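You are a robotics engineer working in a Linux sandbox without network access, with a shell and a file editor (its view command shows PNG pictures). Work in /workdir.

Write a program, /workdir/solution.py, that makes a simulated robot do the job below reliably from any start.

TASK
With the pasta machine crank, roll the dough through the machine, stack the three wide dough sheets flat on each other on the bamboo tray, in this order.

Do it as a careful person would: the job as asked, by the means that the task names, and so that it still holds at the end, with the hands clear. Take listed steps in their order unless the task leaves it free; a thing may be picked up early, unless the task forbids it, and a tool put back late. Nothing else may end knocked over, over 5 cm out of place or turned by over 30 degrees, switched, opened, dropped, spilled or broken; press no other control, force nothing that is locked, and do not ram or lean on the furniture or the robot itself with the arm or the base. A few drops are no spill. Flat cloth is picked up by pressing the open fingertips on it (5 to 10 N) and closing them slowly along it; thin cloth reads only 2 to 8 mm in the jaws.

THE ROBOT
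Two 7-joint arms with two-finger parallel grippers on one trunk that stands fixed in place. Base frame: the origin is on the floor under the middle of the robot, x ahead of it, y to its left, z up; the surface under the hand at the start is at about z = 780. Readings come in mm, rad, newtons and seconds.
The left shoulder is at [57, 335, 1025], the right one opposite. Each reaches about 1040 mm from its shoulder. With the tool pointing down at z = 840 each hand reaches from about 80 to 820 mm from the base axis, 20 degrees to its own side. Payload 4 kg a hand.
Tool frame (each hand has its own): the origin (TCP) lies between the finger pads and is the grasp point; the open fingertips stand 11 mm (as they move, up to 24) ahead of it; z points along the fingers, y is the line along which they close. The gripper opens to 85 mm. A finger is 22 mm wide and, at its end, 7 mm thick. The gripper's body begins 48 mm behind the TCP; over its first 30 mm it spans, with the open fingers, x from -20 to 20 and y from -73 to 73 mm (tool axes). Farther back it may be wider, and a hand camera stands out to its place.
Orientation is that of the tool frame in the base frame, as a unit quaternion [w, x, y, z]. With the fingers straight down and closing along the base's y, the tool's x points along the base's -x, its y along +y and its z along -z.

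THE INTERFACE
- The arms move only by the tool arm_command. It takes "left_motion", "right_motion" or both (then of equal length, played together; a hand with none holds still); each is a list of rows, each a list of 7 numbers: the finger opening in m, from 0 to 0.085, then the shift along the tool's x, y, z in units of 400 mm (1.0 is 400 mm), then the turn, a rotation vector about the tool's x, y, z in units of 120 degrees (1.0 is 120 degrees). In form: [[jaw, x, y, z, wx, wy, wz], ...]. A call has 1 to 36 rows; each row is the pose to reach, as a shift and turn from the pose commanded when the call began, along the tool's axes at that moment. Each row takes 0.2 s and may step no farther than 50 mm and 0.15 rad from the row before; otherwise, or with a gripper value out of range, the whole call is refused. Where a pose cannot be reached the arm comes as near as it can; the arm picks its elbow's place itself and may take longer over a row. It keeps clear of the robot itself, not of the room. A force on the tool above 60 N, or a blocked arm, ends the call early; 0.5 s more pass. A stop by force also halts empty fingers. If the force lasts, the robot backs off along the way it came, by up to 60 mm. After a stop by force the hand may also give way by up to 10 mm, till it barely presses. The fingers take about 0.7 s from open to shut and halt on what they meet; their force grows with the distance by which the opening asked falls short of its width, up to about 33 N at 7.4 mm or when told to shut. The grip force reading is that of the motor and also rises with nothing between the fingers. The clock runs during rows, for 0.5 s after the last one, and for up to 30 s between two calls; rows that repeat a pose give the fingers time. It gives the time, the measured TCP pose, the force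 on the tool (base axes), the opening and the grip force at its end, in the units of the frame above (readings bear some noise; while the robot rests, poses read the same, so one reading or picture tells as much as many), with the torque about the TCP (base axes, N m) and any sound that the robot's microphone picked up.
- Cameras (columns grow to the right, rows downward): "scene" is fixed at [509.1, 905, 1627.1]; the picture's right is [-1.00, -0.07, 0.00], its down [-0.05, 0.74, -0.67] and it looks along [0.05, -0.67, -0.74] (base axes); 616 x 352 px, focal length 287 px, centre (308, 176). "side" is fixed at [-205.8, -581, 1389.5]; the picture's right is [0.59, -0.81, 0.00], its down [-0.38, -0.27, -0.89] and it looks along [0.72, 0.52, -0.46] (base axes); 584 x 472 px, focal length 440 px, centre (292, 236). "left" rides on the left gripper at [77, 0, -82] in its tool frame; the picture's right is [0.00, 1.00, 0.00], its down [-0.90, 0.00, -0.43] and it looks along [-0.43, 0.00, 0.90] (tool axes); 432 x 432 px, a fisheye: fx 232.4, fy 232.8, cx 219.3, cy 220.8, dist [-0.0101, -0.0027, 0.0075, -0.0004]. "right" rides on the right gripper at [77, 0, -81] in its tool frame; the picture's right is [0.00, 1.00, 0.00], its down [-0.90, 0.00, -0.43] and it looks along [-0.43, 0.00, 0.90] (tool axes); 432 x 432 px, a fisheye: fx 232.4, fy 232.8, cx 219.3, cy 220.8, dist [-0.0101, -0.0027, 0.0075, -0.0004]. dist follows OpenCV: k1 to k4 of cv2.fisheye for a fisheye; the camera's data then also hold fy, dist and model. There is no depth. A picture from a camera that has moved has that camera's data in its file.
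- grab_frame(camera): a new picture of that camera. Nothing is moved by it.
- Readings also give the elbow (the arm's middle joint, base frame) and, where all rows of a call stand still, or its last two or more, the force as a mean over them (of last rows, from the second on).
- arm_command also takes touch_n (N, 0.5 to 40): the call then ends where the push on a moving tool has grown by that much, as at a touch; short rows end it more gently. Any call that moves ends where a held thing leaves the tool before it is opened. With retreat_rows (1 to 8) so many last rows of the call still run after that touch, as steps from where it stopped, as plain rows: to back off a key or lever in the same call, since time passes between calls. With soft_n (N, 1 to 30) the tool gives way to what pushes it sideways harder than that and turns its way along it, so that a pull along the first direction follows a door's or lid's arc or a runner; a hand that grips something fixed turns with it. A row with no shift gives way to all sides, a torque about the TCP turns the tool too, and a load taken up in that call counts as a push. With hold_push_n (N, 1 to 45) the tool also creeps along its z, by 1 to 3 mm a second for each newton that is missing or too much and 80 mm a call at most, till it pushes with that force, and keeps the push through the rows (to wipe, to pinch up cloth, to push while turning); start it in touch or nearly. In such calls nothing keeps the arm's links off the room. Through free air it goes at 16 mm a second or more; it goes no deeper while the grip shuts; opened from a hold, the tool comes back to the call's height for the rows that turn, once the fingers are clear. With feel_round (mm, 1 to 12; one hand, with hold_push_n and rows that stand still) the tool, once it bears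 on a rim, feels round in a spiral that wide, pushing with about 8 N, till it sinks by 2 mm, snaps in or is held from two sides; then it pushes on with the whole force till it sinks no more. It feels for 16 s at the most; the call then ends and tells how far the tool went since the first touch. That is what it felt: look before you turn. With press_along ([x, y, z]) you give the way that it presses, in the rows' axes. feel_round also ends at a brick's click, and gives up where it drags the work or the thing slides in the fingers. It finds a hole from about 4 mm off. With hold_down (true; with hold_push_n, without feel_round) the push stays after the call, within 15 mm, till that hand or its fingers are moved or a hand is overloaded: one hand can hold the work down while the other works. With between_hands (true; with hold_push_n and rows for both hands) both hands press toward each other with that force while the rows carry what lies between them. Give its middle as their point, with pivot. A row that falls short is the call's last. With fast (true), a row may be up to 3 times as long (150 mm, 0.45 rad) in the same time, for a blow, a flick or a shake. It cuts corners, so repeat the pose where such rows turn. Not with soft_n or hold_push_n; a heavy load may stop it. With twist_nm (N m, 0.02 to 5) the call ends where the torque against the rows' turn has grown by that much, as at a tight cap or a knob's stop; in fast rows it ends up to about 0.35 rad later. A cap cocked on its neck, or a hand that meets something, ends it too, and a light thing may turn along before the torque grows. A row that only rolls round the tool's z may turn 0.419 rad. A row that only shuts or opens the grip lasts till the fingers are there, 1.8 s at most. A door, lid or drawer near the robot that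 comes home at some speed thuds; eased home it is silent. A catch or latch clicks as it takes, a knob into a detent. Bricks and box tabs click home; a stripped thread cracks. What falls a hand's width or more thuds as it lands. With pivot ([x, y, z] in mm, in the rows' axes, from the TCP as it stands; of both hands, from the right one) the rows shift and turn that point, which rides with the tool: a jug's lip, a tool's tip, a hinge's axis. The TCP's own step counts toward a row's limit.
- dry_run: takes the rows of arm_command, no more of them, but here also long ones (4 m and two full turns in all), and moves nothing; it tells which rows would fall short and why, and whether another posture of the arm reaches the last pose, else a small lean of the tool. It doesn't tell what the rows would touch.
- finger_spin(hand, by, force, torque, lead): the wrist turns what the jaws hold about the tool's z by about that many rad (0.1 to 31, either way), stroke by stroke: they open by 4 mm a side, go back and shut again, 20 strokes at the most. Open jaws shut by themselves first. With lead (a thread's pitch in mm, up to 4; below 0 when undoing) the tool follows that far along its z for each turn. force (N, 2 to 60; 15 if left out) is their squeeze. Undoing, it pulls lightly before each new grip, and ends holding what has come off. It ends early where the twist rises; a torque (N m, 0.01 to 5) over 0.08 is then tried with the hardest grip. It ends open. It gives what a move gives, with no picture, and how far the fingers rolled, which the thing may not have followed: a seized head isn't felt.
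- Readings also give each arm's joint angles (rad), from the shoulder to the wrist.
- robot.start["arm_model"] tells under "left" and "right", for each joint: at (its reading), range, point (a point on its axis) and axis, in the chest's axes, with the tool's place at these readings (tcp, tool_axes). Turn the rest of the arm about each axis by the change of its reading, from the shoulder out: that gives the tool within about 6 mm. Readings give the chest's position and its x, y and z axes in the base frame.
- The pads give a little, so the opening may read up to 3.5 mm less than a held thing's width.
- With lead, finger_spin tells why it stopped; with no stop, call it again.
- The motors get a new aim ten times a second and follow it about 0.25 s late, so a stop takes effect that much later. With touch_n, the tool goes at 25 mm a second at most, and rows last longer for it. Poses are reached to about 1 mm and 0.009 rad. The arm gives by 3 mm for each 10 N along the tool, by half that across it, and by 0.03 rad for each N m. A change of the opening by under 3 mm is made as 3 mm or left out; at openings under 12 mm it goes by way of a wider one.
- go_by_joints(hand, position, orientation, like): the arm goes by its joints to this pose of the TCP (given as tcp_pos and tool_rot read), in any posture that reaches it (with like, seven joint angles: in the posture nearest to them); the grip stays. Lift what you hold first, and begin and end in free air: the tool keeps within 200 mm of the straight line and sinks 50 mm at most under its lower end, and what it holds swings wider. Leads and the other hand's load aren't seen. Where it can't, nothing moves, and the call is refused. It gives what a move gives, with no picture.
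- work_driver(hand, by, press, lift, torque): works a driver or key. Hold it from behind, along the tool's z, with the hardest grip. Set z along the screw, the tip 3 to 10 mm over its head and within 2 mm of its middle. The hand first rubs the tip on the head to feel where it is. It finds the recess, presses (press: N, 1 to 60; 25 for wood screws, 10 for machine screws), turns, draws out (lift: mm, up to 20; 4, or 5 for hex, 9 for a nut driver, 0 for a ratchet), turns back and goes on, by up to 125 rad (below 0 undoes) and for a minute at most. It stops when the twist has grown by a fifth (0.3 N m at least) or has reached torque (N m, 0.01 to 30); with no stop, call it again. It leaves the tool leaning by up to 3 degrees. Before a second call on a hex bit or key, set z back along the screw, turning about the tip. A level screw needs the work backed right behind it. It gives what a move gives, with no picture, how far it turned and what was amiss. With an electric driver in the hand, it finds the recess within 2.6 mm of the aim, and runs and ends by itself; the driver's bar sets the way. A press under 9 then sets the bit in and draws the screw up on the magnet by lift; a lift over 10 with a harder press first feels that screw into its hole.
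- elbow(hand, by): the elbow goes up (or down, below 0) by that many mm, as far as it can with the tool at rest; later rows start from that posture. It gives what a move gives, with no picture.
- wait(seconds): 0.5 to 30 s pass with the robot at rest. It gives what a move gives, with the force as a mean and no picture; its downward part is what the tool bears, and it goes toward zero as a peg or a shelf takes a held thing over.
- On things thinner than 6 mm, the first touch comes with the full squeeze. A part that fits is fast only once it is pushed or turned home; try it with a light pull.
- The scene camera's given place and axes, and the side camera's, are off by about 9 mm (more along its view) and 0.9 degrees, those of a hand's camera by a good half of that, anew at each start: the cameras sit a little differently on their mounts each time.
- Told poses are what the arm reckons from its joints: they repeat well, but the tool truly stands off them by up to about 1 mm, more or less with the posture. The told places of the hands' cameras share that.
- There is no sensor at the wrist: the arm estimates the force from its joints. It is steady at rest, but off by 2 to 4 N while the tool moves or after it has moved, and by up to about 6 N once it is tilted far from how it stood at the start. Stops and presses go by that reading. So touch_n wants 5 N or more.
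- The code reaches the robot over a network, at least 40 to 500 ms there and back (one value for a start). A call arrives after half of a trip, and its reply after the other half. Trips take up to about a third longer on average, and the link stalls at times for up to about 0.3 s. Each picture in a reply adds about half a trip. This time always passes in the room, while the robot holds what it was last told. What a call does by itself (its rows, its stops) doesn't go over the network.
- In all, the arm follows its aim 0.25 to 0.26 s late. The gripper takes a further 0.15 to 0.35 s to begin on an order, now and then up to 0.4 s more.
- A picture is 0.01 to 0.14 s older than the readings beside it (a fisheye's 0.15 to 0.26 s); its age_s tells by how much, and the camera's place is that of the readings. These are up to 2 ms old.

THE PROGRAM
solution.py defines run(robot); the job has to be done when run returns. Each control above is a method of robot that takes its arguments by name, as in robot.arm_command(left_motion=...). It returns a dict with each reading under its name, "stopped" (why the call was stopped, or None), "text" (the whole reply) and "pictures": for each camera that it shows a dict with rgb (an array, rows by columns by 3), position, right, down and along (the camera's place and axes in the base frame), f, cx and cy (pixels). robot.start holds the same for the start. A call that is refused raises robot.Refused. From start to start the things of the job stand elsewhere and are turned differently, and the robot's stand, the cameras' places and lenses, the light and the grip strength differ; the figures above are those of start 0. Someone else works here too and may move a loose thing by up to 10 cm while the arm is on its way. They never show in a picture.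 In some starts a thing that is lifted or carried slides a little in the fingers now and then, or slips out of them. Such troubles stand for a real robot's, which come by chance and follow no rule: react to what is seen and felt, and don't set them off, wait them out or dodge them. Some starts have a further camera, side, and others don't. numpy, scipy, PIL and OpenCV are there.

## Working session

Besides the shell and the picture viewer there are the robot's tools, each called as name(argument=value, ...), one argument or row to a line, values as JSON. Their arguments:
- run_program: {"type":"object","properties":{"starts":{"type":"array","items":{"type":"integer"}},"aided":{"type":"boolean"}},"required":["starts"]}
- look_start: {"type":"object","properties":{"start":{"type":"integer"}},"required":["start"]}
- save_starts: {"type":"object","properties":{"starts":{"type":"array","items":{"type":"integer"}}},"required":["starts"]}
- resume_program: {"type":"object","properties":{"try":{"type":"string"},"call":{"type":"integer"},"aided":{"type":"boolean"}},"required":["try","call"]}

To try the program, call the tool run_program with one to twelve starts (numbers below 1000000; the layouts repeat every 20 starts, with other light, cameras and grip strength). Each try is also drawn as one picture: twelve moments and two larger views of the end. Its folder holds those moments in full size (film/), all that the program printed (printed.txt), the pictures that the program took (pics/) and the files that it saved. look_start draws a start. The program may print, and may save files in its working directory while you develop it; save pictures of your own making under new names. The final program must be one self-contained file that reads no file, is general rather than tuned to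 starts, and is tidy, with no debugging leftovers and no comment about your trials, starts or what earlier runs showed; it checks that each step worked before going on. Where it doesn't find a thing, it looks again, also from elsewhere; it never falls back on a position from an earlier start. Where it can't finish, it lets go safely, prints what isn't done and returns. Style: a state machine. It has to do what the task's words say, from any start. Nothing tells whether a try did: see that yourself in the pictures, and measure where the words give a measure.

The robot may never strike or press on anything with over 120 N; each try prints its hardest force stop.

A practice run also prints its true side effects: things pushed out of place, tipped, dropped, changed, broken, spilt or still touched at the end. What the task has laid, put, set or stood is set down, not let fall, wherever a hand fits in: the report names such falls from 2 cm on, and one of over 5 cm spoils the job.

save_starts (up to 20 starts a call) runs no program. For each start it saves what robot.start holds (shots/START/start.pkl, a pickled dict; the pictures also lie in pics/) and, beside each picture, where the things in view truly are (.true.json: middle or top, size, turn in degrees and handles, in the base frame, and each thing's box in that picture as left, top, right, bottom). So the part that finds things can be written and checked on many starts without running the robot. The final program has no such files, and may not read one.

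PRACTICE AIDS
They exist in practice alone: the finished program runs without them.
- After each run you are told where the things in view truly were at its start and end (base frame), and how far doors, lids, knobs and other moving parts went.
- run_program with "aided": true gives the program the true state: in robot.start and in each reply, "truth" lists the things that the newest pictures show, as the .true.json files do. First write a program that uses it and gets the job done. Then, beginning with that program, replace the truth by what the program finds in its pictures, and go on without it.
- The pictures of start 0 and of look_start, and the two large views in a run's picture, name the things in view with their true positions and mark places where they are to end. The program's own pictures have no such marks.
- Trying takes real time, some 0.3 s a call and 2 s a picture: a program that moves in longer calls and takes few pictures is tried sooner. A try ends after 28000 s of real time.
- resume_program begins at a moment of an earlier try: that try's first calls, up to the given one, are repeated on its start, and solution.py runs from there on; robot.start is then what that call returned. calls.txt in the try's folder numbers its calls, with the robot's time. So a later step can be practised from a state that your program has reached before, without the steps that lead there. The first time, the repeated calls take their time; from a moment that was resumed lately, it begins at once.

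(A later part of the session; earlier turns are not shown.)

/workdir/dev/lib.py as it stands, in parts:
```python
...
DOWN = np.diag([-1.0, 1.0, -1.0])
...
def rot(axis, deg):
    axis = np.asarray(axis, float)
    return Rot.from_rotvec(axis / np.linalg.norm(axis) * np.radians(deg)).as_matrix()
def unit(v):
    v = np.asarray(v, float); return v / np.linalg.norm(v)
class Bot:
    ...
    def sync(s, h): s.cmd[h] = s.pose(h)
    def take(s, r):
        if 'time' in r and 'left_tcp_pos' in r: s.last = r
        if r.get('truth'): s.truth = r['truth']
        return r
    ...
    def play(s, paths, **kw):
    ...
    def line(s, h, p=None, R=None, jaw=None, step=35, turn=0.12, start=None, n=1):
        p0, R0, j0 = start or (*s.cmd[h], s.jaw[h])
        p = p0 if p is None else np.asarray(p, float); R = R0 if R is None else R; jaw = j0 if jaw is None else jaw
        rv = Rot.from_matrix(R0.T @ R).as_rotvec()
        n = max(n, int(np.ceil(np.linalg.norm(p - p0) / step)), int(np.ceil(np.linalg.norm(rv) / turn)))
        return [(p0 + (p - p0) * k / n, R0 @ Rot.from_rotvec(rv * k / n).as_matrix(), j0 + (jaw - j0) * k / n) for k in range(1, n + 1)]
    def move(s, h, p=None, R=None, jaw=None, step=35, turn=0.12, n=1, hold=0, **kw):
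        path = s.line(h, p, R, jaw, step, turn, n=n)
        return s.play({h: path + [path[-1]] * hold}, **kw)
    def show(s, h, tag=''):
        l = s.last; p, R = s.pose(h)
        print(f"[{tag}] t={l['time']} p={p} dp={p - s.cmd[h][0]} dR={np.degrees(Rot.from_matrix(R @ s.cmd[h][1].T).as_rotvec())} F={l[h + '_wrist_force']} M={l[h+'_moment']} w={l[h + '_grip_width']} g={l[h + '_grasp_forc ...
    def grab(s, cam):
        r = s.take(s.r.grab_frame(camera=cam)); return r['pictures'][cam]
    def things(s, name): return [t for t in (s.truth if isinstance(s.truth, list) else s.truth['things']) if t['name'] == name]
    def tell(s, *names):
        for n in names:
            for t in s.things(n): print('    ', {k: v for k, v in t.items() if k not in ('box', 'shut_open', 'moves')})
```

View /workdir/runs/003_start14/film.png

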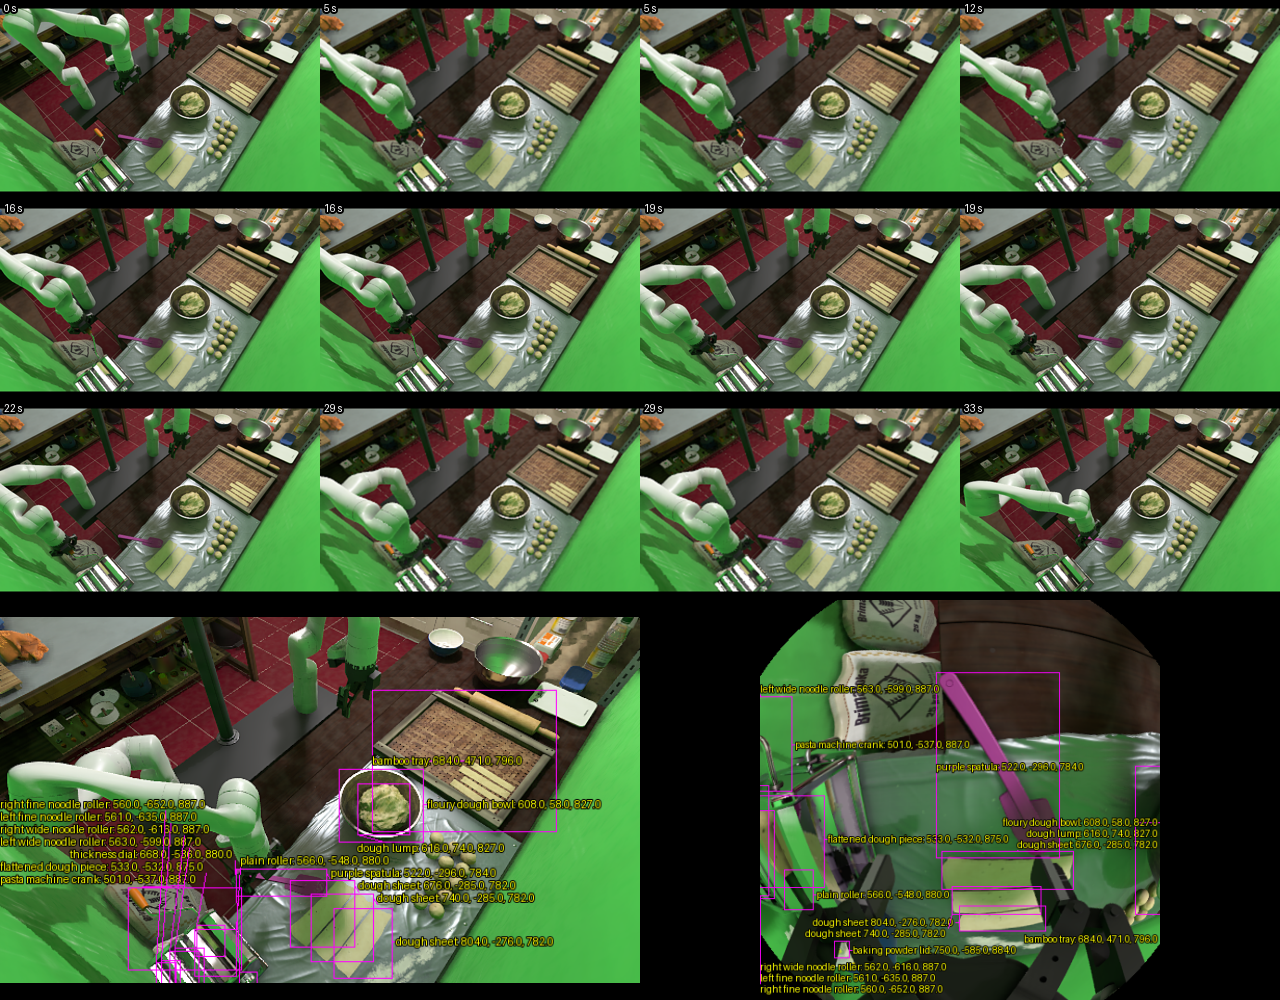

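```bash
cd /workdir; cat > dev/m.py <<'E'
#!/usr/bin/env python3
import sys,glob,numpy as np,cv2,os
# usage: m.py out cols scale [crop=x0,y0,x1,y1] files...
out,cols,sc=sys.argv[1],int(sys.argv[2]),float(sys.argv[3]); fs=sys.argv[4:]; crop=None
if fs[0].startswith('crop='): crop=list(map(int,fs[0][5:].split(','))); fs=fs[1:]
ims=[]
for f in fs:
    a=cv2.imread(f)
    if crop: a=a[crop[1]:crop[3],crop[0]:crop[2]]
    a=cv2.resize(a,None,fx=sc,fy=sc,interpolation=cv2.INTER_CUBIC if sc>1 else cv2.INTER_AREA)
    cv2.putText(a,(f.split('/')[1][:3]+':' if f.startswith('runs') else '')+os.path.basename(f)[:-4],(3,12),0,0.4,(255,255,255),1); ims.append(a)
h=max(i.shape[0] for i in ims); w=max(i.shape[1] for i in ims)
rows=(len(ims)+cols-1)//cols; M=np.zeros((rows*h,cols*w,3),np.uint8)
for k,i in enumerate(ims): M[k//cols*h:k//cols*h+i.shape[0],k%cols*w:k%cols*w+i.shape[1]]=i
cv2.imwrite(out,M)
E
chmod +x dev/m.py; dev/m.py dev/a.png 3 1.0 runs/003_start14/pics/0{02,05,07,11,22,24}_right.png
```

```text
(no output)
```

View /workdir/dev/a.png

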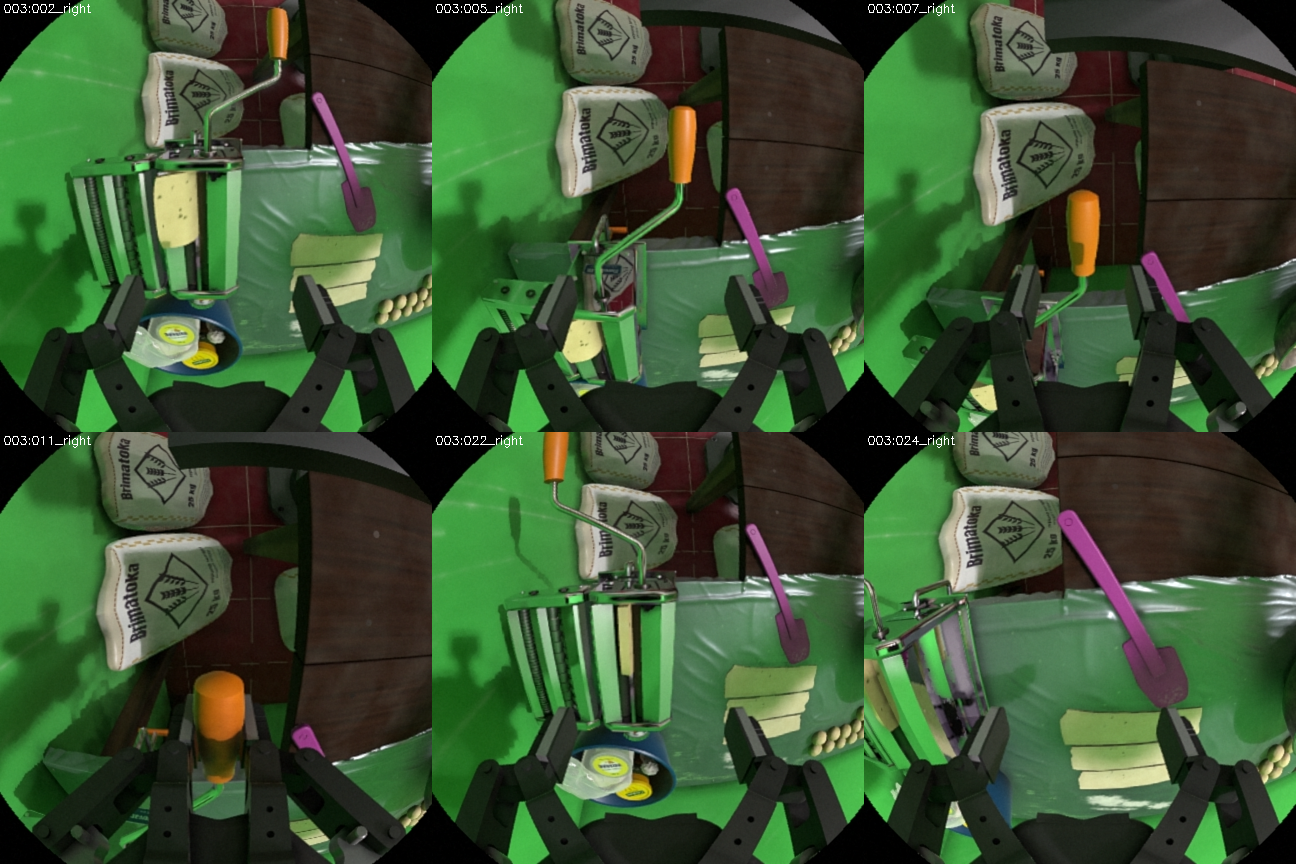

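```bash
cd /workdir; cat >> dev/lib.py <<'E'
from scipy.optimize import least_squares
class Kin:
    def __init__(s, start, h):
        m = start['arm_model'][h]; A = np.array(start['chest axes']).T; o = np.array(start['chest position'])
        s.at = np.array(m['at']); s.lo, s.hi = np.array(m['range']).T
        s.pts = np.array(m['point']) @ A.T + o; s.ax = np.array([unit(a) for a in m['axis']]) @ A.T
        s.tcp = A @ m['tcp'] + o; s.R = Rot.from_matrix(A @ np.array(m['tool_axes']).T).as_matrix()
    def fk(s, q):
        Rs = Rot.from_rotvec(s.ax * (q - s.at)[:, None]).as_matrix(); R = np.eye(3); t = np.zeros(3); J = []
        for Ri, p in zip(Rs, s.pts):
            J.append(R @ p + t); t = t + R @ (p - Ri @ p); R = R @ Ri
        return R @ s.tcp + t, R @ s.R, np.array(J)
    def ik(s, p, R, q0, elbow_y=None):
        def res(q):
            pp, RR, J = s.fk(q)
            return np.r_[pp - p, 300 * Rot.from_matrix(RR @ R.T).as_rotvec(), 0.3 * (q - q0), 0 if elbow_y is None else 0.03 * (J[3, 1] - elbow_y)]
        r = least_squares(res, np.clip(q0, s.lo + .11, s.hi - .11), bounds=(s.lo + .1, s.hi - .1))
        return r.x, np.linalg.norm(r.fun[:6])
E
cat > dev/k1.py <<'E'
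exec(open('dev/lib.py').read())
np.set_printoptions(precision=2)
for s in range(20):
    d=pickle.load(open(f'shots/{s}/start.pkl','rb'))
    print(s,d['right_joint angles'],d['right_elbow'],d['left_joint angles'],d['left_elbow'])
d=pickle.load(open('shots/14/start.pkl','rb'))
for h in ('left','right'):
    k=Kin(d,h); print(k.fk(np.zeros(7)))
print(k.fk(np.array([-0.887, 0.679, -1.028, 1.251, 0.56, 1.508, 3.023])))
q0=np.array([0.393, 0.487, 1.119, 1.389, -0.435, 1.527, -2.447])
for dy in (100,0,-100):
  for tilt in (0,40):
    for a in range(0,360,90):
        p=np.array([340,-507+dy,880])+rot(X,a)@[0,83,0]
        q,e=k.ik(p,rot(X,-tilt)@DOWN,q0,-250+dy)
        print(dy,tilt,a,q,round(e,1),k.fk(q)[2][3])
E
python3 dev/k1.py
```

```text
0 [-0.609, 0.353, -1.29, 1.545, 0.34, 1.499, 2.454] [168.1, -418.0, 1422.0] [-0.517, 0.084, 0.18, 1.59, -0.016, 1.475, -2.445] [89.1, 353.0, 1444.1]
1 [-0.791, 0.361, -1.496, 1.48, 0.361, 1.627, 2.464] [151.8, -440.0, 1421.1] [0.23, 0.367, -0.419, 1.433, 0.148, 1.372, 2.489] [206.0, 302.1, 1419.0]
2 [-0.473, 0.539, -1.119, 1.47, 0.485, 1.433, 2.485] [244.1, -434.0, 1388.8] [0.223, 0.361, -0.442, 1.351, 0.152, 1.464, 2.485] [204.0, 303.0, 1419.1]
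3 [-0.642, 0.337, -1.311, 1.522, 0.326, 1.529, 2.478] [161.0, -418.1, 1424.1] [0.0, 0.195, -0.463, 1.408, 0.086, 1.559, 2.688] [139.0, 335.9, 1437.8]
4 [-0.588, 0.574, -1.264, 1.508, 0.548, 1.459, 2.452] [240.1, -462.1, 1381.3] [0.106, 0.283, -0.476, 1.358, 0.129, 1.531, 2.569] [175.0, 324.1, 1429.9]
5 [0.393, 0.487, 1.119, 1.389, -0.435, 1.527, -2.447] [250.0, -261.1, 1394.0] [0.36, 0.391, -0.335, 1.18, 0.126, 1.59, 2.473] [209.9, 280.3, 1414.9]
6 [-0.312, 0.532, -0.967, 1.398, 0.435, 1.435, 2.496] [255.9, -402.1, 1389.9] [-0.023, 0.468, -0.553, 1.337, 0.243, 1.403, 2.62] [246.0, 341.0, 1401.9]
7 [-0.204, 0.309, -0.834, 1.489, 0.229, 1.445, 2.506] [178.8, -361.9, 1426.9] [0.093, 0.33, -0.578, 1.274, 0.178, 1.585, 2.499] [193.0, 324.1, 1423.9]
8 [-0.565, 0.36, -1.278, 1.497, 0.344, 1.539, 2.442] [175.0, -414.8, 1421.1] [0.152, 0.269, -0.401, 1.344, 0.103, 1.55, 2.599] [169.1, 319.0, 1430.9]
9 [-0.311, 0.26, -0.88, 1.491, 0.201, 1.484, 2.571] [156.0, -369.0, 1433.2] [-0.063, 0.253, -0.614, 1.408, 0.143, 1.525, 2.595] [161.1, 343.0, 1433.0]
10 [-0.541, 0.492, -1.168, 1.396, 0.45, 1.539, 2.548] [221.0, -438.0, 1397.9] [-0.056, 0.22, -0.562, 1.405, 0.117, 1.55, 2.644] [148.3, 341.0, 1436.1]
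11 [-0.216, 0.279, -0.801, 1.501, 0.199, 1.445, 2.552] [167.9, -361.0, 1430.0] [-0.298, 0.415, -1.065, 1.524, 0.365, 1.417, 2.356] [215.1, 387.0, 1412.1]
12 [-0.813, 0.646, -1.532, 1.588, 0.646, 1.532, 2.403] [221.9, -518.0, 1364.9] [-0.052, 0.367, -0.768, 1.414, 0.253, 1.461, 2.433] [205.9, 345.0, 1418.9]
13 [-0.627, 0.569, -1.278, 1.539, 0.546, 1.442, 2.463] [234.1, -468.0, 1382.1] [0.12, 0.363, -0.559, 1.403, 0.19, 1.431, 2.464] [205.9, 319.1, 1418.9]
14 [-0.504, 0.3, -1.129, 1.501, 0.271, 1.51, 2.517] [160.0, -395.0, 1428.2] [0.138, 0.318, -0.492, 1.337, 0.148, 1.522, 2.525] [188.1, 318.1, 1426.0]
15 [-0.822, 0.377, -1.515, 1.553, 0.375, 1.566, 2.45] [153.2, -446.9, 1417.9] [-0.152, 0.431, -0.614, 1.452, 0.251, 1.335, 2.663] [230.1, 362.1, 1408.0]
16 [-0.717, 0.534, -1.379, 1.447, 0.525, 1.58, 2.513] [211.0, -475.0, 1390.1] [0.215, 0.328, -0.421, 1.29, 0.133, 1.55, 2.524] [192.2, 306.9, 1424.0]
17 [2.161, -0.518, 1.29, 1.6, 0.501, 1.681, 2.29] [181.0, -493.1, 1393.1] [0.201, 0.342, -0.461, 1.258, 0.15, 1.574, 2.503] [197.0, 308.0, 1422.0]
18 [0.717, 0.201, 1.096, 1.525, -0.178, 1.525, -2.763] [133.0, -278.0, 1436.2] [0.197, 0.41, -0.511, 1.436, 0.202, 1.347, 2.423] [223.0, 303.9, 1412.0]
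19 [-0.66, 0.579, -1.354, 1.494, 0.565, 1.518, 2.452] [231.1, -475.9, 1380.2] [0.049, 0.346, -0.632, 1.372, 0.202, 1.487, 2.473] [199.0, 329.9, 1422.1]
(array([  59.91,  328.88, 2069.43]), array([[-1.,  0.,  0.],
       [-0., -1.,  0.],
       [ 0.,  0.,  1.]]), array([[  60.  ,  330.1 ,  896.5 ],
       [  59.97,  335.45, 1024.9 ],
       [  60.  ,  341.81, 1235.3 ],
       [  59.99,  335.51, 1445.66],
       [  60.01,  329.1 , 1654.1 ],
       [  59.96,  328.95, 1759.93],
       [  59.93,  328.8 , 1927.43]]))
(array([  60.09, -328.47, 2069.58]), array([[-1., -0.,  0.],
       [ 0., -1.,  0.],
       [ 0.,  0.,  1.]]), array([[  60.  , -329.9 ,  896.5 ],
       [  59.99, -335.27, 1024.9 ],
       [  60.05, -341.63, 1235.3 ],
       [  60.  , -335.27, 1445.69],
       [  60.05, -328.87, 1654.1 ],
       [  60.07, -328.69, 1760.08],
       [  60.07, -328.48, 1927.48]]))
(array([ 530.3 , -507.92, 1029.75]), array([[-1.  ,  0.05, -0.  ],
       [ 0.05,  1.  ,  0.01],
       [ 0.  ,  0.01, -1.  ]]), array([[  60.  , -329.9 ,  896.5 ],
       [  55.83, -333.29, 1024.9 ],
       [ 134.41, -439.77, 1188.6 ],
       [ 217.71, -536.84, 1355.75],
       [ 425.13, -517.94, 1345.96],
       [ 530.66, -510.89, 1339.24],
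       [ 530.45, -509.18, 1171.85]]))
100 0 0 [ 1.07  0.51  1.45  2.3  -0.67  0.9  -2.32] 0.0 [ 170.35 -150.15 1389.23]
100 0 90 [ 0.99  0.55  1.81  2.11 -0.57  1.23 -2.07] 0.0 [ 194.49 -150.25 1381.15]
100 0 180 [ 0.45  1.05  1.82  2.18 -1.01  1.46 -1.37] 0.0 [ 397.81 -183.36 1229.06]
100 0 270 [ 0.61  0.88  1.38  2.37 -1.15  0.97 -1.58] 0.0 [ 335.06 -150.37 1288.19]
100 40 0 [ 1.5   1.02  1.47  2.19 -0.4   0.91 -2.95] 0.2 [  95.81   29.96 1240.39]
100 40 90 [ 1.45  0.73  1.64  2.21 -0.06  0.86 -2.95] 0.1 [ 105.1   -47.26 1333.66]
100 40 180 [ 1.    0.74  1.29  2.39 -0.04  0.38 -2.95] 0.1 [ 223.93  -92.04 1331.08]
100 40 270 [ 1.13  1.    1.09  2.36 -0.44  0.4  -2.95] 0.2 [ 219.76   -9.3  1245.95]
0 0 0 [ 0.57  0.38  1.15  2.25 -0.5   0.79 -2.21] 0.0 [ 202.84 -250.06 1412.72]
0 0 90 [ 0.53  0.42  1.48  2.01 -0.46  1.14 -1.99] 0.0 [ 217.78 -250.35 1407.01]
0 0 180 [ 0.14  1.02  1.66  2.   -1.03  1.42 -1.3 ] 0.1 [ 418.93 -289.95 1241.29]
0 0 270 [ 0.27  0.89  1.31  2.25 -1.12  0.99 -1.39] 0.0 [ 382.58 -250.54 1283.44]
0 40 0 [ 1.24  0.83  1.36  2.34 -0.2   0.57 -2.95] 0.3 [ 172.68  -36.11 1304.53]
0 40 90 [ 1.18  0.56  1.56  2.28  0.17  0.62 -2.95] 0.2 [ 158.45 -123.18 1378.19]
0 40 180 [ 0.59  0.67  1.16  2.37  0.2   0.17 -2.95] 0.1 [ 284.7  -189.43 1351.95]
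0 40 270 [ 0.74  0.92  0.97  2.43 -0.2   0.08 -2.95] 0.7 [ 315.41 -108.39 1275.6 ]
-100 0 0 [-0.08  0.36  0.68  2.11 -0.32  0.77 -2.18] 0.0 [ 211.4  -349.21 1417.11]
-100 0 90 [-0.07  0.39  0.98  1.82 -0.36  1.12 -1.97] 0.0 [ 224.73 -349.65 1411.72]
-100 0 180 [-0.13  1.02  1.51  1.76 -1.03  1.43 -1.31] 0.1 [ 416.64 -389.24 1240.58]
-100 0 270 [-0.03  0.9   1.2   2.04 -1.05  1.   -1.35] 0.0 [ 393.79 -350.64 1280.51]
-100 40 0 [ 0.87  0.71  1.25  2.39  0.04  0.3  -2.95] 0.4 [ 247.6  -124.52 1340.84]
-100 40 90 [ 0.75  0.44  1.36  2.25  0.39  0.45 -2.95] 0.2 [ 201.63 -212.24 1403.46]
-100 40 180 [ 0.18  0.64  1.01  2.26  0.42  0.07 -2.95] 0.1 [ 314.07 -290.9  1358.19]
-100 40 270 [-0.05  0.71  0.31  2.39 -1.31 -0.49 -1.55] 0.0 [ 335.11 -348.5  1342.81]
```

```bash
cd /workdir; cat >> dev/lib.py <<'E'
def quat(R):
    x, y, z, w = Rot.from_matrix(R).as_quat(); return [float(w), float(x), float(y), float(z)]
def joints_to(b, h, p, R, like):
    r = b.take(b.r.go_by_joints(hand=h, position=list(map(float, p)), orientation=quat(R), like=list(map(float, like))))
    b.cmd[h] = (np.array(p, float), R); b.show(h, 'joints'); print(r[h + '_joint angles'], r[h + '_elbow'])
E
cat > dev/e2.py <<'E'
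def crank(robot):
    b = Bot(robot); h = 'right'; k = Kin(robot.start, h)
    c = b.things('pasta machine crank')[0]
    ax = unit([1, -0.0524, 0]); H = np.array(c['handles'][0]); P = np.array(c['pivot'])
    C = P + ax * ((H - P) @ ax)
    R = rot(Z, -3) @ DOWN
    p = H + [30, 0, 200]
    q, e = k.ik(p, R, np.array([0.393, 0.487, 1.119, 1.389, -0.435, 1.527, -2.447]), C[1] + 270); print(q, e)
    joints_to(b, h, p, R, q)
    b.move(h, H + [0, 0, 70], R, 50)
    b.move(h, H - [0, 0, 5], R, step=15); b.show(h, 'at')
    for q in range(12):
        j = 0 if q < 8 else 20
        if q in (0, 8): b.move(h, jaw=j); b.show(h, 'grip')
        path = [(C + rot(ax, q * 90 + a) @ (H - C) - [0, 0, 5], R, j) for a in np.linspace(0, 90, 11)[1:]]
        r = b.play({h: path}); b.show(h, f'q{q}'); print(r[h + '_joint angles'], r[h + '_elbow'])
        b.grab('side'); b.tell('pasta machine crank', 'flattened dough piece')
        if r['stopped']: break
    b.move(h, jaw=50); b.move(h, b.cmd[h][0] + [0, 0, 150])
    b.move(h, C + [190, 0, 150], R, 85); b.grab(h)
    b.move(h, C + [230, 190, 0], R); b.grab(h); b.tell('flattened dough piece')
def pinch(robot):
    b = Bot(robot); h = 'right'
    for p, R, w in (([676, -200, 0], DOWN, 50), ([738, -355, 0], rot(Z, 90) @ DOWN, 40), ([803, -215, 0], rot(Y, -8) @ DOWN, 36)):
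        p = np.array(p, float); p[2] = 782; z = R[:, 2]
        b.move(h, p - z * 60, R, w); b.grab(h)
        b.move(h, p - z * 10, R, touch_n=5, step=3); b.show(h, 'touch')
        b.move(h, jaw=0, n=12, hold=2, hold_push_n=7); b.show(h, 'pinch'); b.grab(h); b.tell('dough sheet')
        g = b.cmd[h][0]
        b.move(h, g + [0, 0, 30], step=8); b.show(h, 'lift'); b.grab(h); b.grab('scene'); b.tell('dough sheet')
        b.move(h, g + [0, 0, 4], step=8); b.move(h, jaw=w); b.move(h, g + [0, 0, 70]); b.grab(h); b.tell('dough sheet')
def run(robot):
    (crank if robot.start['right_tcp_pos'][1] < -350 else pinch)(robot)
E
cat dev/lib.py dev/e2.py > solution.py
```

```text
(no output)
```

run_program(
  starts=[5,14],
  aided=true,
)

```text
start 5: the program ran to its end; ended at 28 s after 18 calls; force stops 1, the hardest at 69 N; side effects: none; picture: runs/004_start5/film.png
truly, at the start (base frame, mm): pasta machine crank middle [503.0, -595.0, 871.0], turned to -0.0 degrees (shut 0.0, open 360.0); flattened dough piece middle [532.0, -647.0, 901.0]; dough sheet middle [804.0, -376.0, 782.0]; dough sheet middle [740.0, -386.0, 782.0]; dough sheet middle [676.0, -385.0, 782.0]; bamboo tray middle [678.0, 338.0, 796.0], turned -87.0 degrees; plain roller middle [566.0, -648.0, 880.0], turned to -0.0 degrees (shut 0.0, open 360.0); purple spatula middle [522.0, -396.0, 784.0], turned -151.0 degrees; left wide noodle roller middle [563.0, -700.0, 887.0], turned to 0.0 degrees (shut 0.0, open 360.0); thickness dial middle [668.0, -636.0, 880.0], turned to 45.0 degrees (shut 0.0, open 270.0); right wide noodle roller middle [562.0, -717.0, 887.0], turned to 0.0 degrees (shut 0.0, open 360.0); left fine noodle roller middle [561.0, -735.0, 887.0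], turned to 0.0 degrees (shut 0.0, open 360.0); dough lump middle [616.0, -26.0, 827.0]; floury dough bowl middle [608.0, -42.0, 827.0], turned -90.0 degrees; right fine noodle roller middle [560.0, -752.0, 887.0], turned to 0.0 degrees (shut 0.0, open 360.0); baking powder lid middle [750.0, -685.0, 884.0], turned 100.0 degrees
truly, at the end (base frame, mm): pasta machine crank middle [502.0, -626.0, 860.0], turned to 265.9 degrees (shut 0.0, open 360.0); flattened dough piece middle [533.0, -632.0, 856.0]; dough sheet middle [804.0, -376.0, 782.0]; dough sheet middle [740.0, -386.0, 782.0]; dough sheet middle [676.0, -385.0, 782.0]; bamboo tray middle [678.0, 338.0, 796.0], turned -87.0 degrees; purple spatula middle [522.0, -396.0, 784.0], turned -151.0 degrees; plain roller middle [566.0, -648.0, 880.0], turned to 265.9 degrees (shut 0.0, open 360.0); thickness dial middle [668.0, -636.0, 880.0], turned to 44.9 degrees (shut 0.0, open 270.0); left wide noodle roller middle [563.0, -700.0, 887.0], turned to 0.0 degrees (shut 0.0, open 360.0); right wide noodle roller middle [562.0, -717.0, 887.0], turned to 0.0 degrees (shut 0.0, open 360.0); left fine noodle roller middle [561.0, -735.0, 887.0], turned to 0.0 degrees (shut 0.0, open 360.0); baking powder lid middle [750.0, -685.0, 884.0], turned 100.0 degrees; baking powder tub middle [750.0, -685.0, 835.0], turned 100.0 degrees; right fine noodle roller middle [560.0, -752.0, 887.0], turned to 0.0 degrees (shut 0.0, open 360.0); dough lump middle [616.0, -26.0, 827.0]
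truly, parts that move: pasta machine crank turns from 0 (shut) to 360 (open) degrees: -0 at the start, -0 to 280.6 on the way, 265.9 at the end; plain roller turns from 0 (shut) to 360 (open) degrees: -0 at the start, -0 to 280.6 on the way, 265.9 at the end; left wide noodle roller turns from 0 (shut) to 360 (open) degrees: 0 at the start, 0 to 0 on the way, 0 at the end; thickness dial turns from 0 (shut) to 270 (open) degrees: 45 at the start, 44.9 to 45 on the way, 44.9 at the end; right wide noodle roller turns from 0 (shut) to 360 (open) degrees: 0 at the start, 0 to 0 on the way, 0 at the end; left fine noodle roller turns from 0 (shut) to 360 (open) degrees: 0 at the start, 0 to 0 on the way, 0 at the end; right fine noodle roller turns from 0 (shut) to 360 (open) degrees: 0 at the start, 0 to 0 on the way, 0 at the end
 -680.3  907.8] dp=[0.2 2.8 0.8] dR=[ 0.3 -0.2  0. ] F=[-0.4, 6.6, 1.6] M=[0.01, -0.17, 0.08] w=25.2 g=39.0 stop=None right joints allow a turn about the tool's z of: [1.745, -6.283]
[-0.452, 0.529, 0.684, 1.738, -0.393, 1.018, -1.911] [251.0, -430.1, 1386.2]
     {'name': 'pasta machine crank', 'centre': [501.0, -635.0, 891.0], 'handles': [[336.0, -680.0, 919.0]], 'axis': [1.0, -0.05, 0.0], 'pivot': [567.0, -619.0, 880.0], 'now': 175.0}
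     {'name': 'flattened dough piece', 'centre': [533.0, -632.0, 877.0], 'corners': [[570.0, -630.0, 890.0], [495.0, -626.0, 890.0], [497.0, -635.0, 894.0], [570.0, -638.0, 846.0]], 'top_z': 909.0}
[q2] t=16.8 p=[ 335.9 -652.1  787.4] dp=[0. 0. 0.] dR=[0. 0. 0.] F=[1.5, -25.0, -28.3] M=[0.78, -0.62, 0.37] w=19.2 g=35.4 stop=None right joints allow a turn about the tool's z of: [1.745, -6.283]
[-0.508, 0.693, 0.534, 1.93, -0.559, 0.681, -1.806] [294.0, -467.1, 1347.0]
     {'name': 'pasta machine crank', 'centre': [501.0, -628.0, 861.0], 'handles': [[337.0, -653.0, 811.0]], 'axis': [1.0, -0.05, 0.0], 'pivot': [567.0, -619.0, 880.0], 'now': 259.1}
     {'name': 'flattened dough piece', 'centre': [533.0, -634.0, 858.0], 'corners': [[573.0, -634.0, 850.0], [495.0, -628.0, 883.0], [494.0, -633.0, 836.0], [571.0, -639.0, 823.0]], 'top_z': 899.0}
[q3] t=18.6 p=[ 336.5 -625.5  775.7] dp=[0. 0. 0.] dR=[0. 0. 0.] F=[-0.9, 12.0, -4.2] M=[-1.62, -0.28, -0.03] w=19.2 g=36.6 stop=stopped in row 3 (right hand): the force on the tool passed its limit at 69 N (the readings are from after the stop); the commanded pose is now the measured one right joints allow a turn about the tool's z of: [1.745, -6.283]|stops so far: 1, the hardest at 69 N|stopped in row 3 (right hand): the force on the tool passed its limit at 69 N (the readings are from after the stop); the commanded pose is now the measured one
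[-0.442, 0.684, 0.52, 2.026, -0.59, 0.559, -1.824] [299.9, -449.9, 1349.0]
     {'name': 'pasta machine crank', 'centre': [502.0, -626.0, 860.0], 'handles': [[337.0, -645.0, 806.0]], 'axis': [1.0, -0.05, 0.0], 'pivot': [567.0, -619.0, 880.0], 'now': 265.9}
     {'name': 'flattened dough piece', 'centre': [533.0, -632.0, 856.0], 'corners': [[573.0, -632.0, 847.0], [495.0, -627.0, 845.0], [497.0, -635.0, 893.0], [573.0, -635.0, 846.0]], 'top_z': 899.0}
     {'name': 'flattened dough piece', 'centre': [533.0, -632.0, 856.0], 'corners': [[573.0, -632.0, 847.0], [495.0, -627.0, 835.0], [497.0, -635.0, 894.0], [573.0, -635.0, 846.0]], 'top_z': 900.0}

start 14: the program crashed; ended at 33 s after 16 calls; force stops 0; side effects: none; picture: runs/004_start14/film.png
truly, at the start (base frame, mm): pasta machine crank middle [503.0, -495.0, 871.0], turned to -0.0 degrees (shut 0.0, open 360.0); flattened dough piece middle [532.0, -547.0, 901.0]; dough sheet middle [804.0, -276.0, 782.0]; dough sheet middle [740.0, -285.0, 782.0]; dough sheet middle [676.0, -285.0, 782.0]; bamboo tray middle [684.0, 471.0, 796.0], turned -92.0 degrees; dough lump middle [616.0, 74.0, 827.0]; floury dough bowl middle [608.0, 58.0, 827.0], turned -90.0 degrees; purple spatula middle [522.0, -296.0, 784.0], turned -151.0 degrees; plain roller middle [566.0, -548.0, 880.0], turned to -0.0 degrees (shut 0.0, open 360.0)
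truly, at the end (base frame, mm): pasta machine crank middle [503.0, -495.0, 871.0], turned to -0.0 degrees (shut 0.0, open 360.0); flattened dough piece middle [532.0, -547.0, 901.0]; dough sheet middle [804.0, -276.0, 782.0]; dough sheet middle [740.0, -285.0, 782.0]; dough sheet middle [675.0, -285.0, 782.0]; bamboo tray middle [684.0, 471.0, 796.0], turned -92.0 degrees; purple spatula middle [522.0, -296.0, 784.0], turned -151.0 degrees; dough ball middle [864.0, -93.0, 795.0]; dough ball middle [910.0, -85.0, 795.0]; thickness dial middle [668.0, -536.0, 880.0], turned to 45.0 degrees (shut 0.0, open 270.0); dough ball middle [862.0, -39.0, 795.0]; dough ball middle [909.0, -37.0, 796.0]; plain roller middle [566.0, -548.0, 880.0], turned to -0.0 degrees (shut 0.0, open 360.0); dough ball middle [867.0, 9.0, 797.0]; baking powder tub middle [750.0, -585.0, 835.0], turned 100.0 degrees; baking powder lid middle [750.0, -585.0, 884.0], turned 100.0 degrees
truly, parts that move: pasta machine crank turns from 0 (shut) to 360 (open) degrees: -0 at the start, -0 to -0 on the way, -0 at the end; plain roller turns from 0 (shut) to 360 (open) degrees: -0 at the start, -0 to -0 on the way, -0 at the end; thickness dial turns from 0 (shut) to 270 (open) degrees: 45 at the start, 45 to 45 on the way, 45 at the end
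 F=[0.9, 0.5, 0.0] M=[-0.04, 0.4, 0.01] w=1.9 g=8.9 stop=None right joints allow a turn about the tool's z of: [6.283, -0.524]
     {'name': 'dough sheet', 'centre': [804.0, -276.0, 782.0], 'corners': [[832.0, -367.0, 782.0], [824.0, -170.0, 782.0], [779.0, -185.0, 781.0], [775.0, -359.0, 782.0]], 'top_z': 783.0}
     {'name': 'dough sheet', 'centre': [740.0, -285.0, 782.0], 'corners': [[766.0, -372.0, 781.0], [768.0, -182.0, 781.0], [724.0, -179.0, 781.0], [708.0, -371.0, 781.0]], 'top_z': 783.0}
     {'name': 'dough sheet', 'centre': [675.0, -281.0, 789.0], 'corners': [[702.0, -380.0, 781.0], [709.0, -190.0, 809.0], [640.0, -193.0, 805.0], [636.0, -373.0, 782.0]], 'top_z': 820.0}
     {'name': 'dough sheet', 'centre': [804.0, -276.0, 782.0], 'corners': [[832.0, -367.0, 782.0], [824.0, -170.0, 782.0], [779.0, -185.0, 781.0], [775.0, -359.0, 782.0]], 'top_z': 783.0}
     {'name': 'dough sheet', 'centre': [740.0, -285.0, 782.0], 'corners': [[766.0, -372.0, 781.0], [768.0, -182.0, 781.0], [724.0, -180.0, 781.0], [708.0, -371.0, 781.0]], 'top_z': 783.0}
     {'name': 'dough sheet', 'centre': [675.0, -285.0, 782.0], 'corners': [[702.0, -380.0, 781.0], [709.0, -196.0, 787.0], [636.0, -204.0, 784.0], [636.0, -373.0, 782.0]], 'top_z': 796.0}
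Traceback (most recent call last):
  File "solution.py", line 112, in run
    (crank if robot.start['right_tcp_pos'][1] < -350 else pinch)(robot)
    ~~~~~~~~~~~~~~~~~~~~~~~~~~~~~~~~~~~~~~~~~~~~~~~~~~~~~~~~~~~~^^^^^^^
  File "solution.py", line 106, in pinch
    b.move(h, p - z * 10, R, touch_n=5, step=3); b.show(h, 'touch')
    ~~~~~~^^^^^^^^^^^^^^^^^^^^^^^^^^^^^^^^^^^^^
  File "solution.py", line 47, in move
    return s.play({h: path + [path[-1]] * hold}, **kw)
           ~~~~~~^^^^^^^^^^^^^^^^^^^^^^^^^^^^^^^^^^^^^
  File "solution.py", line 33, in play
    r = s.take(s.r.arm_command(**{h + '_motion': s.rows(h, v[i:i + 36]) for h, v in paths.items()}, **kw))
               ~~~~~~~~~~~~~~~^^^^^^^^^^^^^^^^^^^^^^^^^^^^^^^^^^^^^^^^^^^^^^^^^^^^^^^^^^^^^^^^^^^^^^^^^^^
Refused: row 1 steps farther than a row can; nothing moved
```

```bash
cd /workdir; sed -i "s/'chest', 'pictures', 'truth'/'chest', 'pictures', 'truth', 'right joints', 'left joints'/" dev/lib.py; grep -v "^   " runs/004_start5/printed.txt | cut -c1-170 | head -8;  grep "^\[" runs/004_start14/printed.txt | sed 's/right joints[^|]*//'; dev/m.py dev/a.png 3 1.0 $(ls runs/004_start14/pics/*.png | grep -v 000_)
```

```text
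[ 0.   0.2  0.7  1.7 -0.1  1.3 -2.5] 0.0005836509667295855
[joints] t=2.1 p=[ 372.4 -531.  1048. ] dp=[-0.6  0.   0. ] dR=[-0.1 -0.1 -0.1] F=[-1.2, 1.5, 0.9] M=[-0.22, -0.13, -0.08] w=85.2 g=0.0 stop=None 
[0.012, 0.178, 0.707, 1.693, -0.119, 1.311, -2.478] [138.0, -336.0, 1437.9]
[at] t=5.5 p=[ 343.1 -531.   842.7] dp=[ 0.1  0.  -0.3] dR=[ 0.   0.  -0.1] F=[-0.8, 1.7, -0.3] M=[-0.35, -0.17, 0.09] w=49.6 g=0.1 stop=None right joints allow a turn ab
[grip] t=7.6 p=[ 343.  -531.1  843. ] dp=[ 0.  -0.1  0. ] dR=[-0.1 -0.1 -0.1] F=[-0.4, 0.9, 0.7] M=[-0.32, 0.21, -0.05] w=21.6 g=43.6 stop=None right joints allow a turn 
[q0] t=10.4 p=[ 341.1 -567.8  957.6] dp=[0.4 7.3 6.4] dR=[ 1.1 -0.1  0. ] F=[-2.4, 16.2, 13.7] M=[0.33, 0.0, -0.15] w=22.0 g=44.0 stop=None right joints allow a turn abou
[-0.15, 0.29, 0.728, 1.892, -0.239, 1.058, -2.217] [181.9, -355.9, 1427.0]
[q1] t=13.6 p=[ 335.2 -680.3  907.8] dp=[0.2 2.8 0.8] dR=[ 0.3 -0.2  0. ] F=[-0.4, 6.6, 1.6] M=[0.01, -0.17, 0.08] w=25.2 g=39.0 stop=None right joints allow a turn about
[touch] t=8.3 p=[ 676.7 -200.2  803.2] dp=[0. 0. 0.] dR=[0. 0. 0.] F=[0.4, 0.1, 3.0] M=[-0.05, 0.14, 0.23] w=50.4 g=0.4 stop=stopped in row 16 (right hand): the force on the tool changed by as much as was asked; the commanded pose now lies on the row's line, as far along as the tool got |stopped in row 16 (right hand): the force on the tool changed by as much as was asked; the commanded pose now lies on the row's line, as far along as the tool got
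[pinch] t=18.2 p=[ 676.9 -200.9  805.1] dp=[0. 0. 0.] dR=[0. 0. 0.] F=[0.8, -0.5, 7.1] M=[-0.21, 0.25, 0.01] w=1.9 g=9.1 stop=None 
[lift] t=21.1 p=[ 675.6 -200.3  830.8] dp=[-1.3  0.6 -4.3] dR=[ 0.1  0.3 -0. ] F=[0.9, 0.5, 0.0] M=[-0.04, 0.4, 0.01] w=1.9 g=8.9 stop=None 
```

View /workdir/dev/a.png

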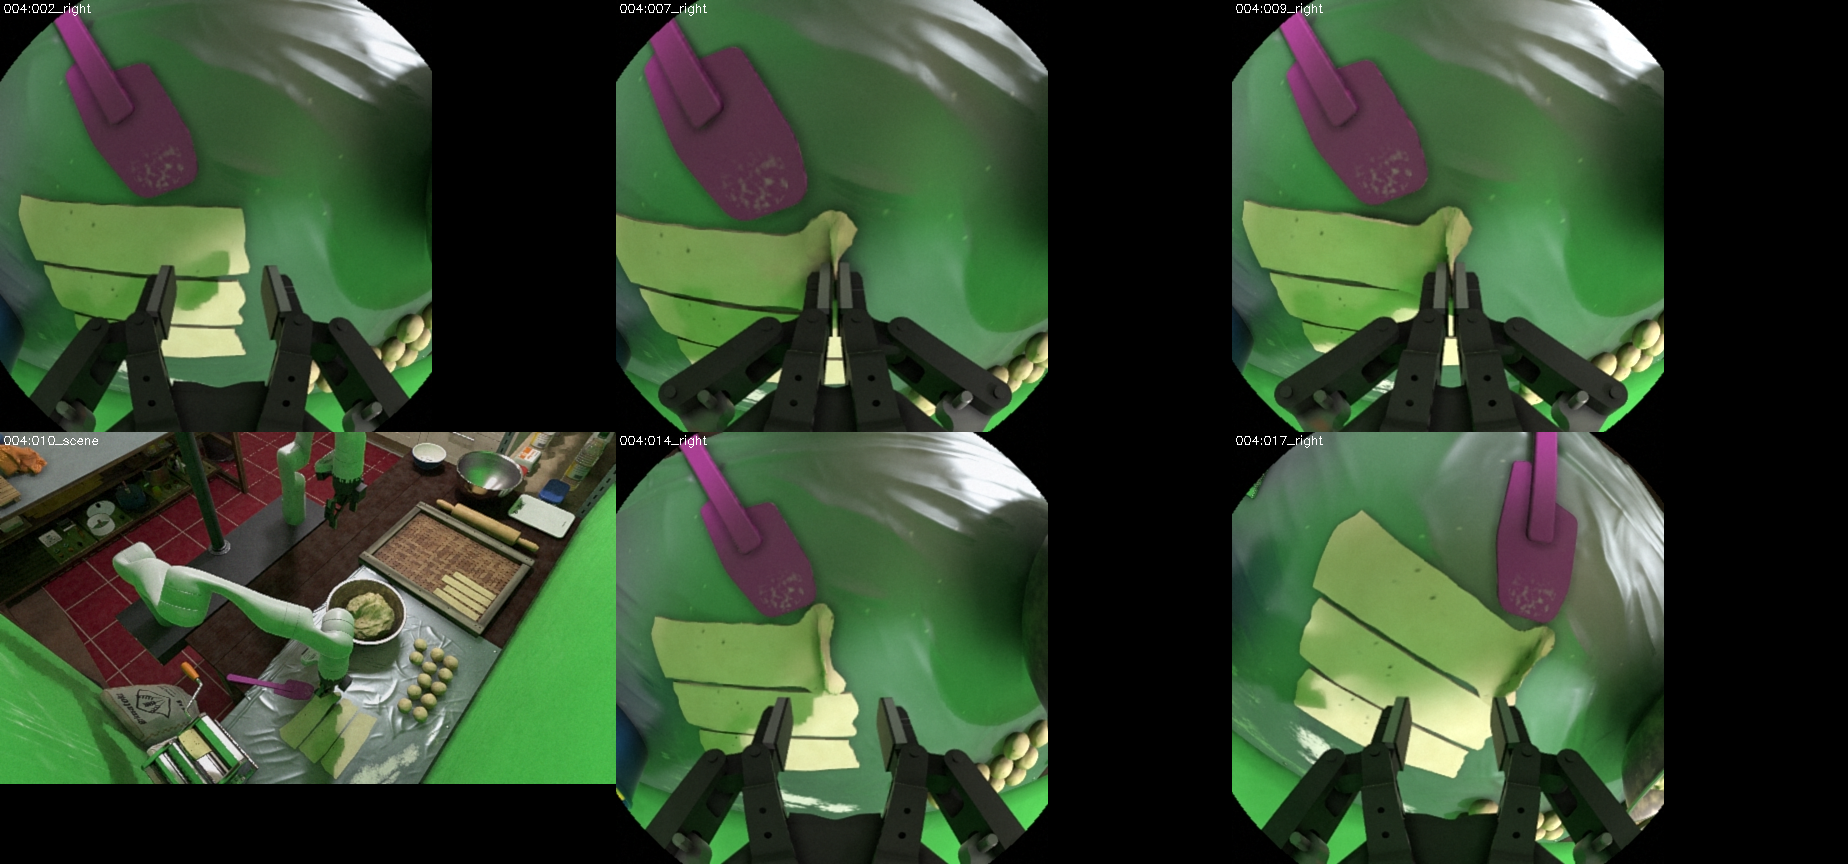

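```bash
cd /workdir; cat > dev/e3.py <<'E'
OUT = rot(Z, 180) @ DOWN
def crank(robot):
    b = Bot(robot); h = 'right'; k = Kin(robot.start, h)
    c = b.things('pasta machine crank')[0]
    ax = unit([1, -0.0524, 0]); H = np.array(c['handles'][0]); P = np.array(c['pivot'])
    C = P + ax * ((H - P) @ ax)
    R = rot(Z, -3) @ DOWN
    p = H + [30, 0, 200]
    q, e = k.ik(p, R, np.array([0.393, 0.487, 1.119, 1.389, -0.435, 1.527, -2.447]), C[1] + 330); print(q, e)
    joints_to(b, h, p, R, q)
    R0 = rot(ax, -18) @ R
    b.move(h, H - R0[:, 2] * 70, R0, 50)
    b.move(h, H, R0, 34, step=15); b.show(h, 'at')
    S = 30
    for q in range(22):
        path = [(*b.cmd[h], 12)]
        path += [(C + rot(ax, q * S + a) @ (H - C), rot(ax, a) @ R0, 12) for a in np.linspace(0, S, 6)[1:]]
        r = b.play({h: path}); b.show(h, f'q{q}'); print(r[h + '_joint angles'], r[h + '_elbow'])
        if r['stopped']: break
        st = (*b.cmd[h], 34)
        b.play({h: [st] + b.line(h, R=R0, start=st, turn=0.14)})
        if q % 3 == 2: b.grab('side'); b.tell('pasta machine crank', 'flattened dough piece')
    b.move(h, jaw=50); b.move(h, b.cmd[h][0] - R0[:, 2] * 60); b.move(h, [*b.cmd[h][0][:2], 1030], R)
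    b.move(h, C + [190, 0, 150], R, 85); b.grab(h)
    b.move(h, C + [230, 200, 100], R); b.move(h, C + [230, 200, -20], R); b.grab(h); b.tell('flattened dough piece')
def pinch(robot):
    b = Bot(robot); h = 'right'
    b.move('left', [450, 400, 1100])
    b.move(h, [550, -200, 1050], rot(Z, -90) @ DOWN); b.move(h, R=OUT)
    for i, (p, R, w) in enumerate((([676, -194, 0], OUT, 24), ([743, -196, 0], OUT, 16), ([798, -182, 0], rot(Y, -9) @ OUT, 24))):
        p = np.array(p, float); p[2] = 782; z = R[:, 2]
        b.move(h, p - z * 36 + [0, 0, 100], R, w); b.move(h, p - z * 36, R, w)
        b.move(h, p - z * 12, R, touch_n=5, step=2); b.show(h, 'touch')
        b.move(h, jaw=0, n=6, hold=2, hold_push_n=7); b.show(h, 'pinch'); b.grab(h); b.tell('dough sheet')
        g = b.cmd[h][0]
        b.move(h, g + [0, -5, 25], step=8); b.sync(h)
        b.move(h, g + [0, -60, 120], step=15); b.move(h, g + [0, -140, 220], step=15); b.show(h, 'lift'); b.grab(h); b.grab('side'); b.tell('dough sheet')
        x = 260 + 85 * (2 - i)
        b.move(h, [x, -170, 1025], OUT, step=20); b.show(h, 'carried')
        b.move(h, [x, -170, 975], step=10); b.grab('side'); b.tell('dough sheet')
        b.move(h, [x, -130, 945], step=10); b.move(h, [x, -20, 835], step=10); b.move(h, [x, -5, 808], step=10); b.grab(h)
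        b.move(h, jaw=20); b.move(h, b.cmd[h][0] + [0, 0, 40]); b.move(h, [x, -80, 850], jaw=85); b.grab(h); b.tell('dough sheet')
        b.move(h, b.cmd[h][0] + [0, -80, 100])
def run(robot):
    (crank if robot.start['right_tcp_pos'][1] < -350 else pinch)(robot)
E
cat dev/lib.py dev/e3.py > solution.py
```

```text
(no output)
```

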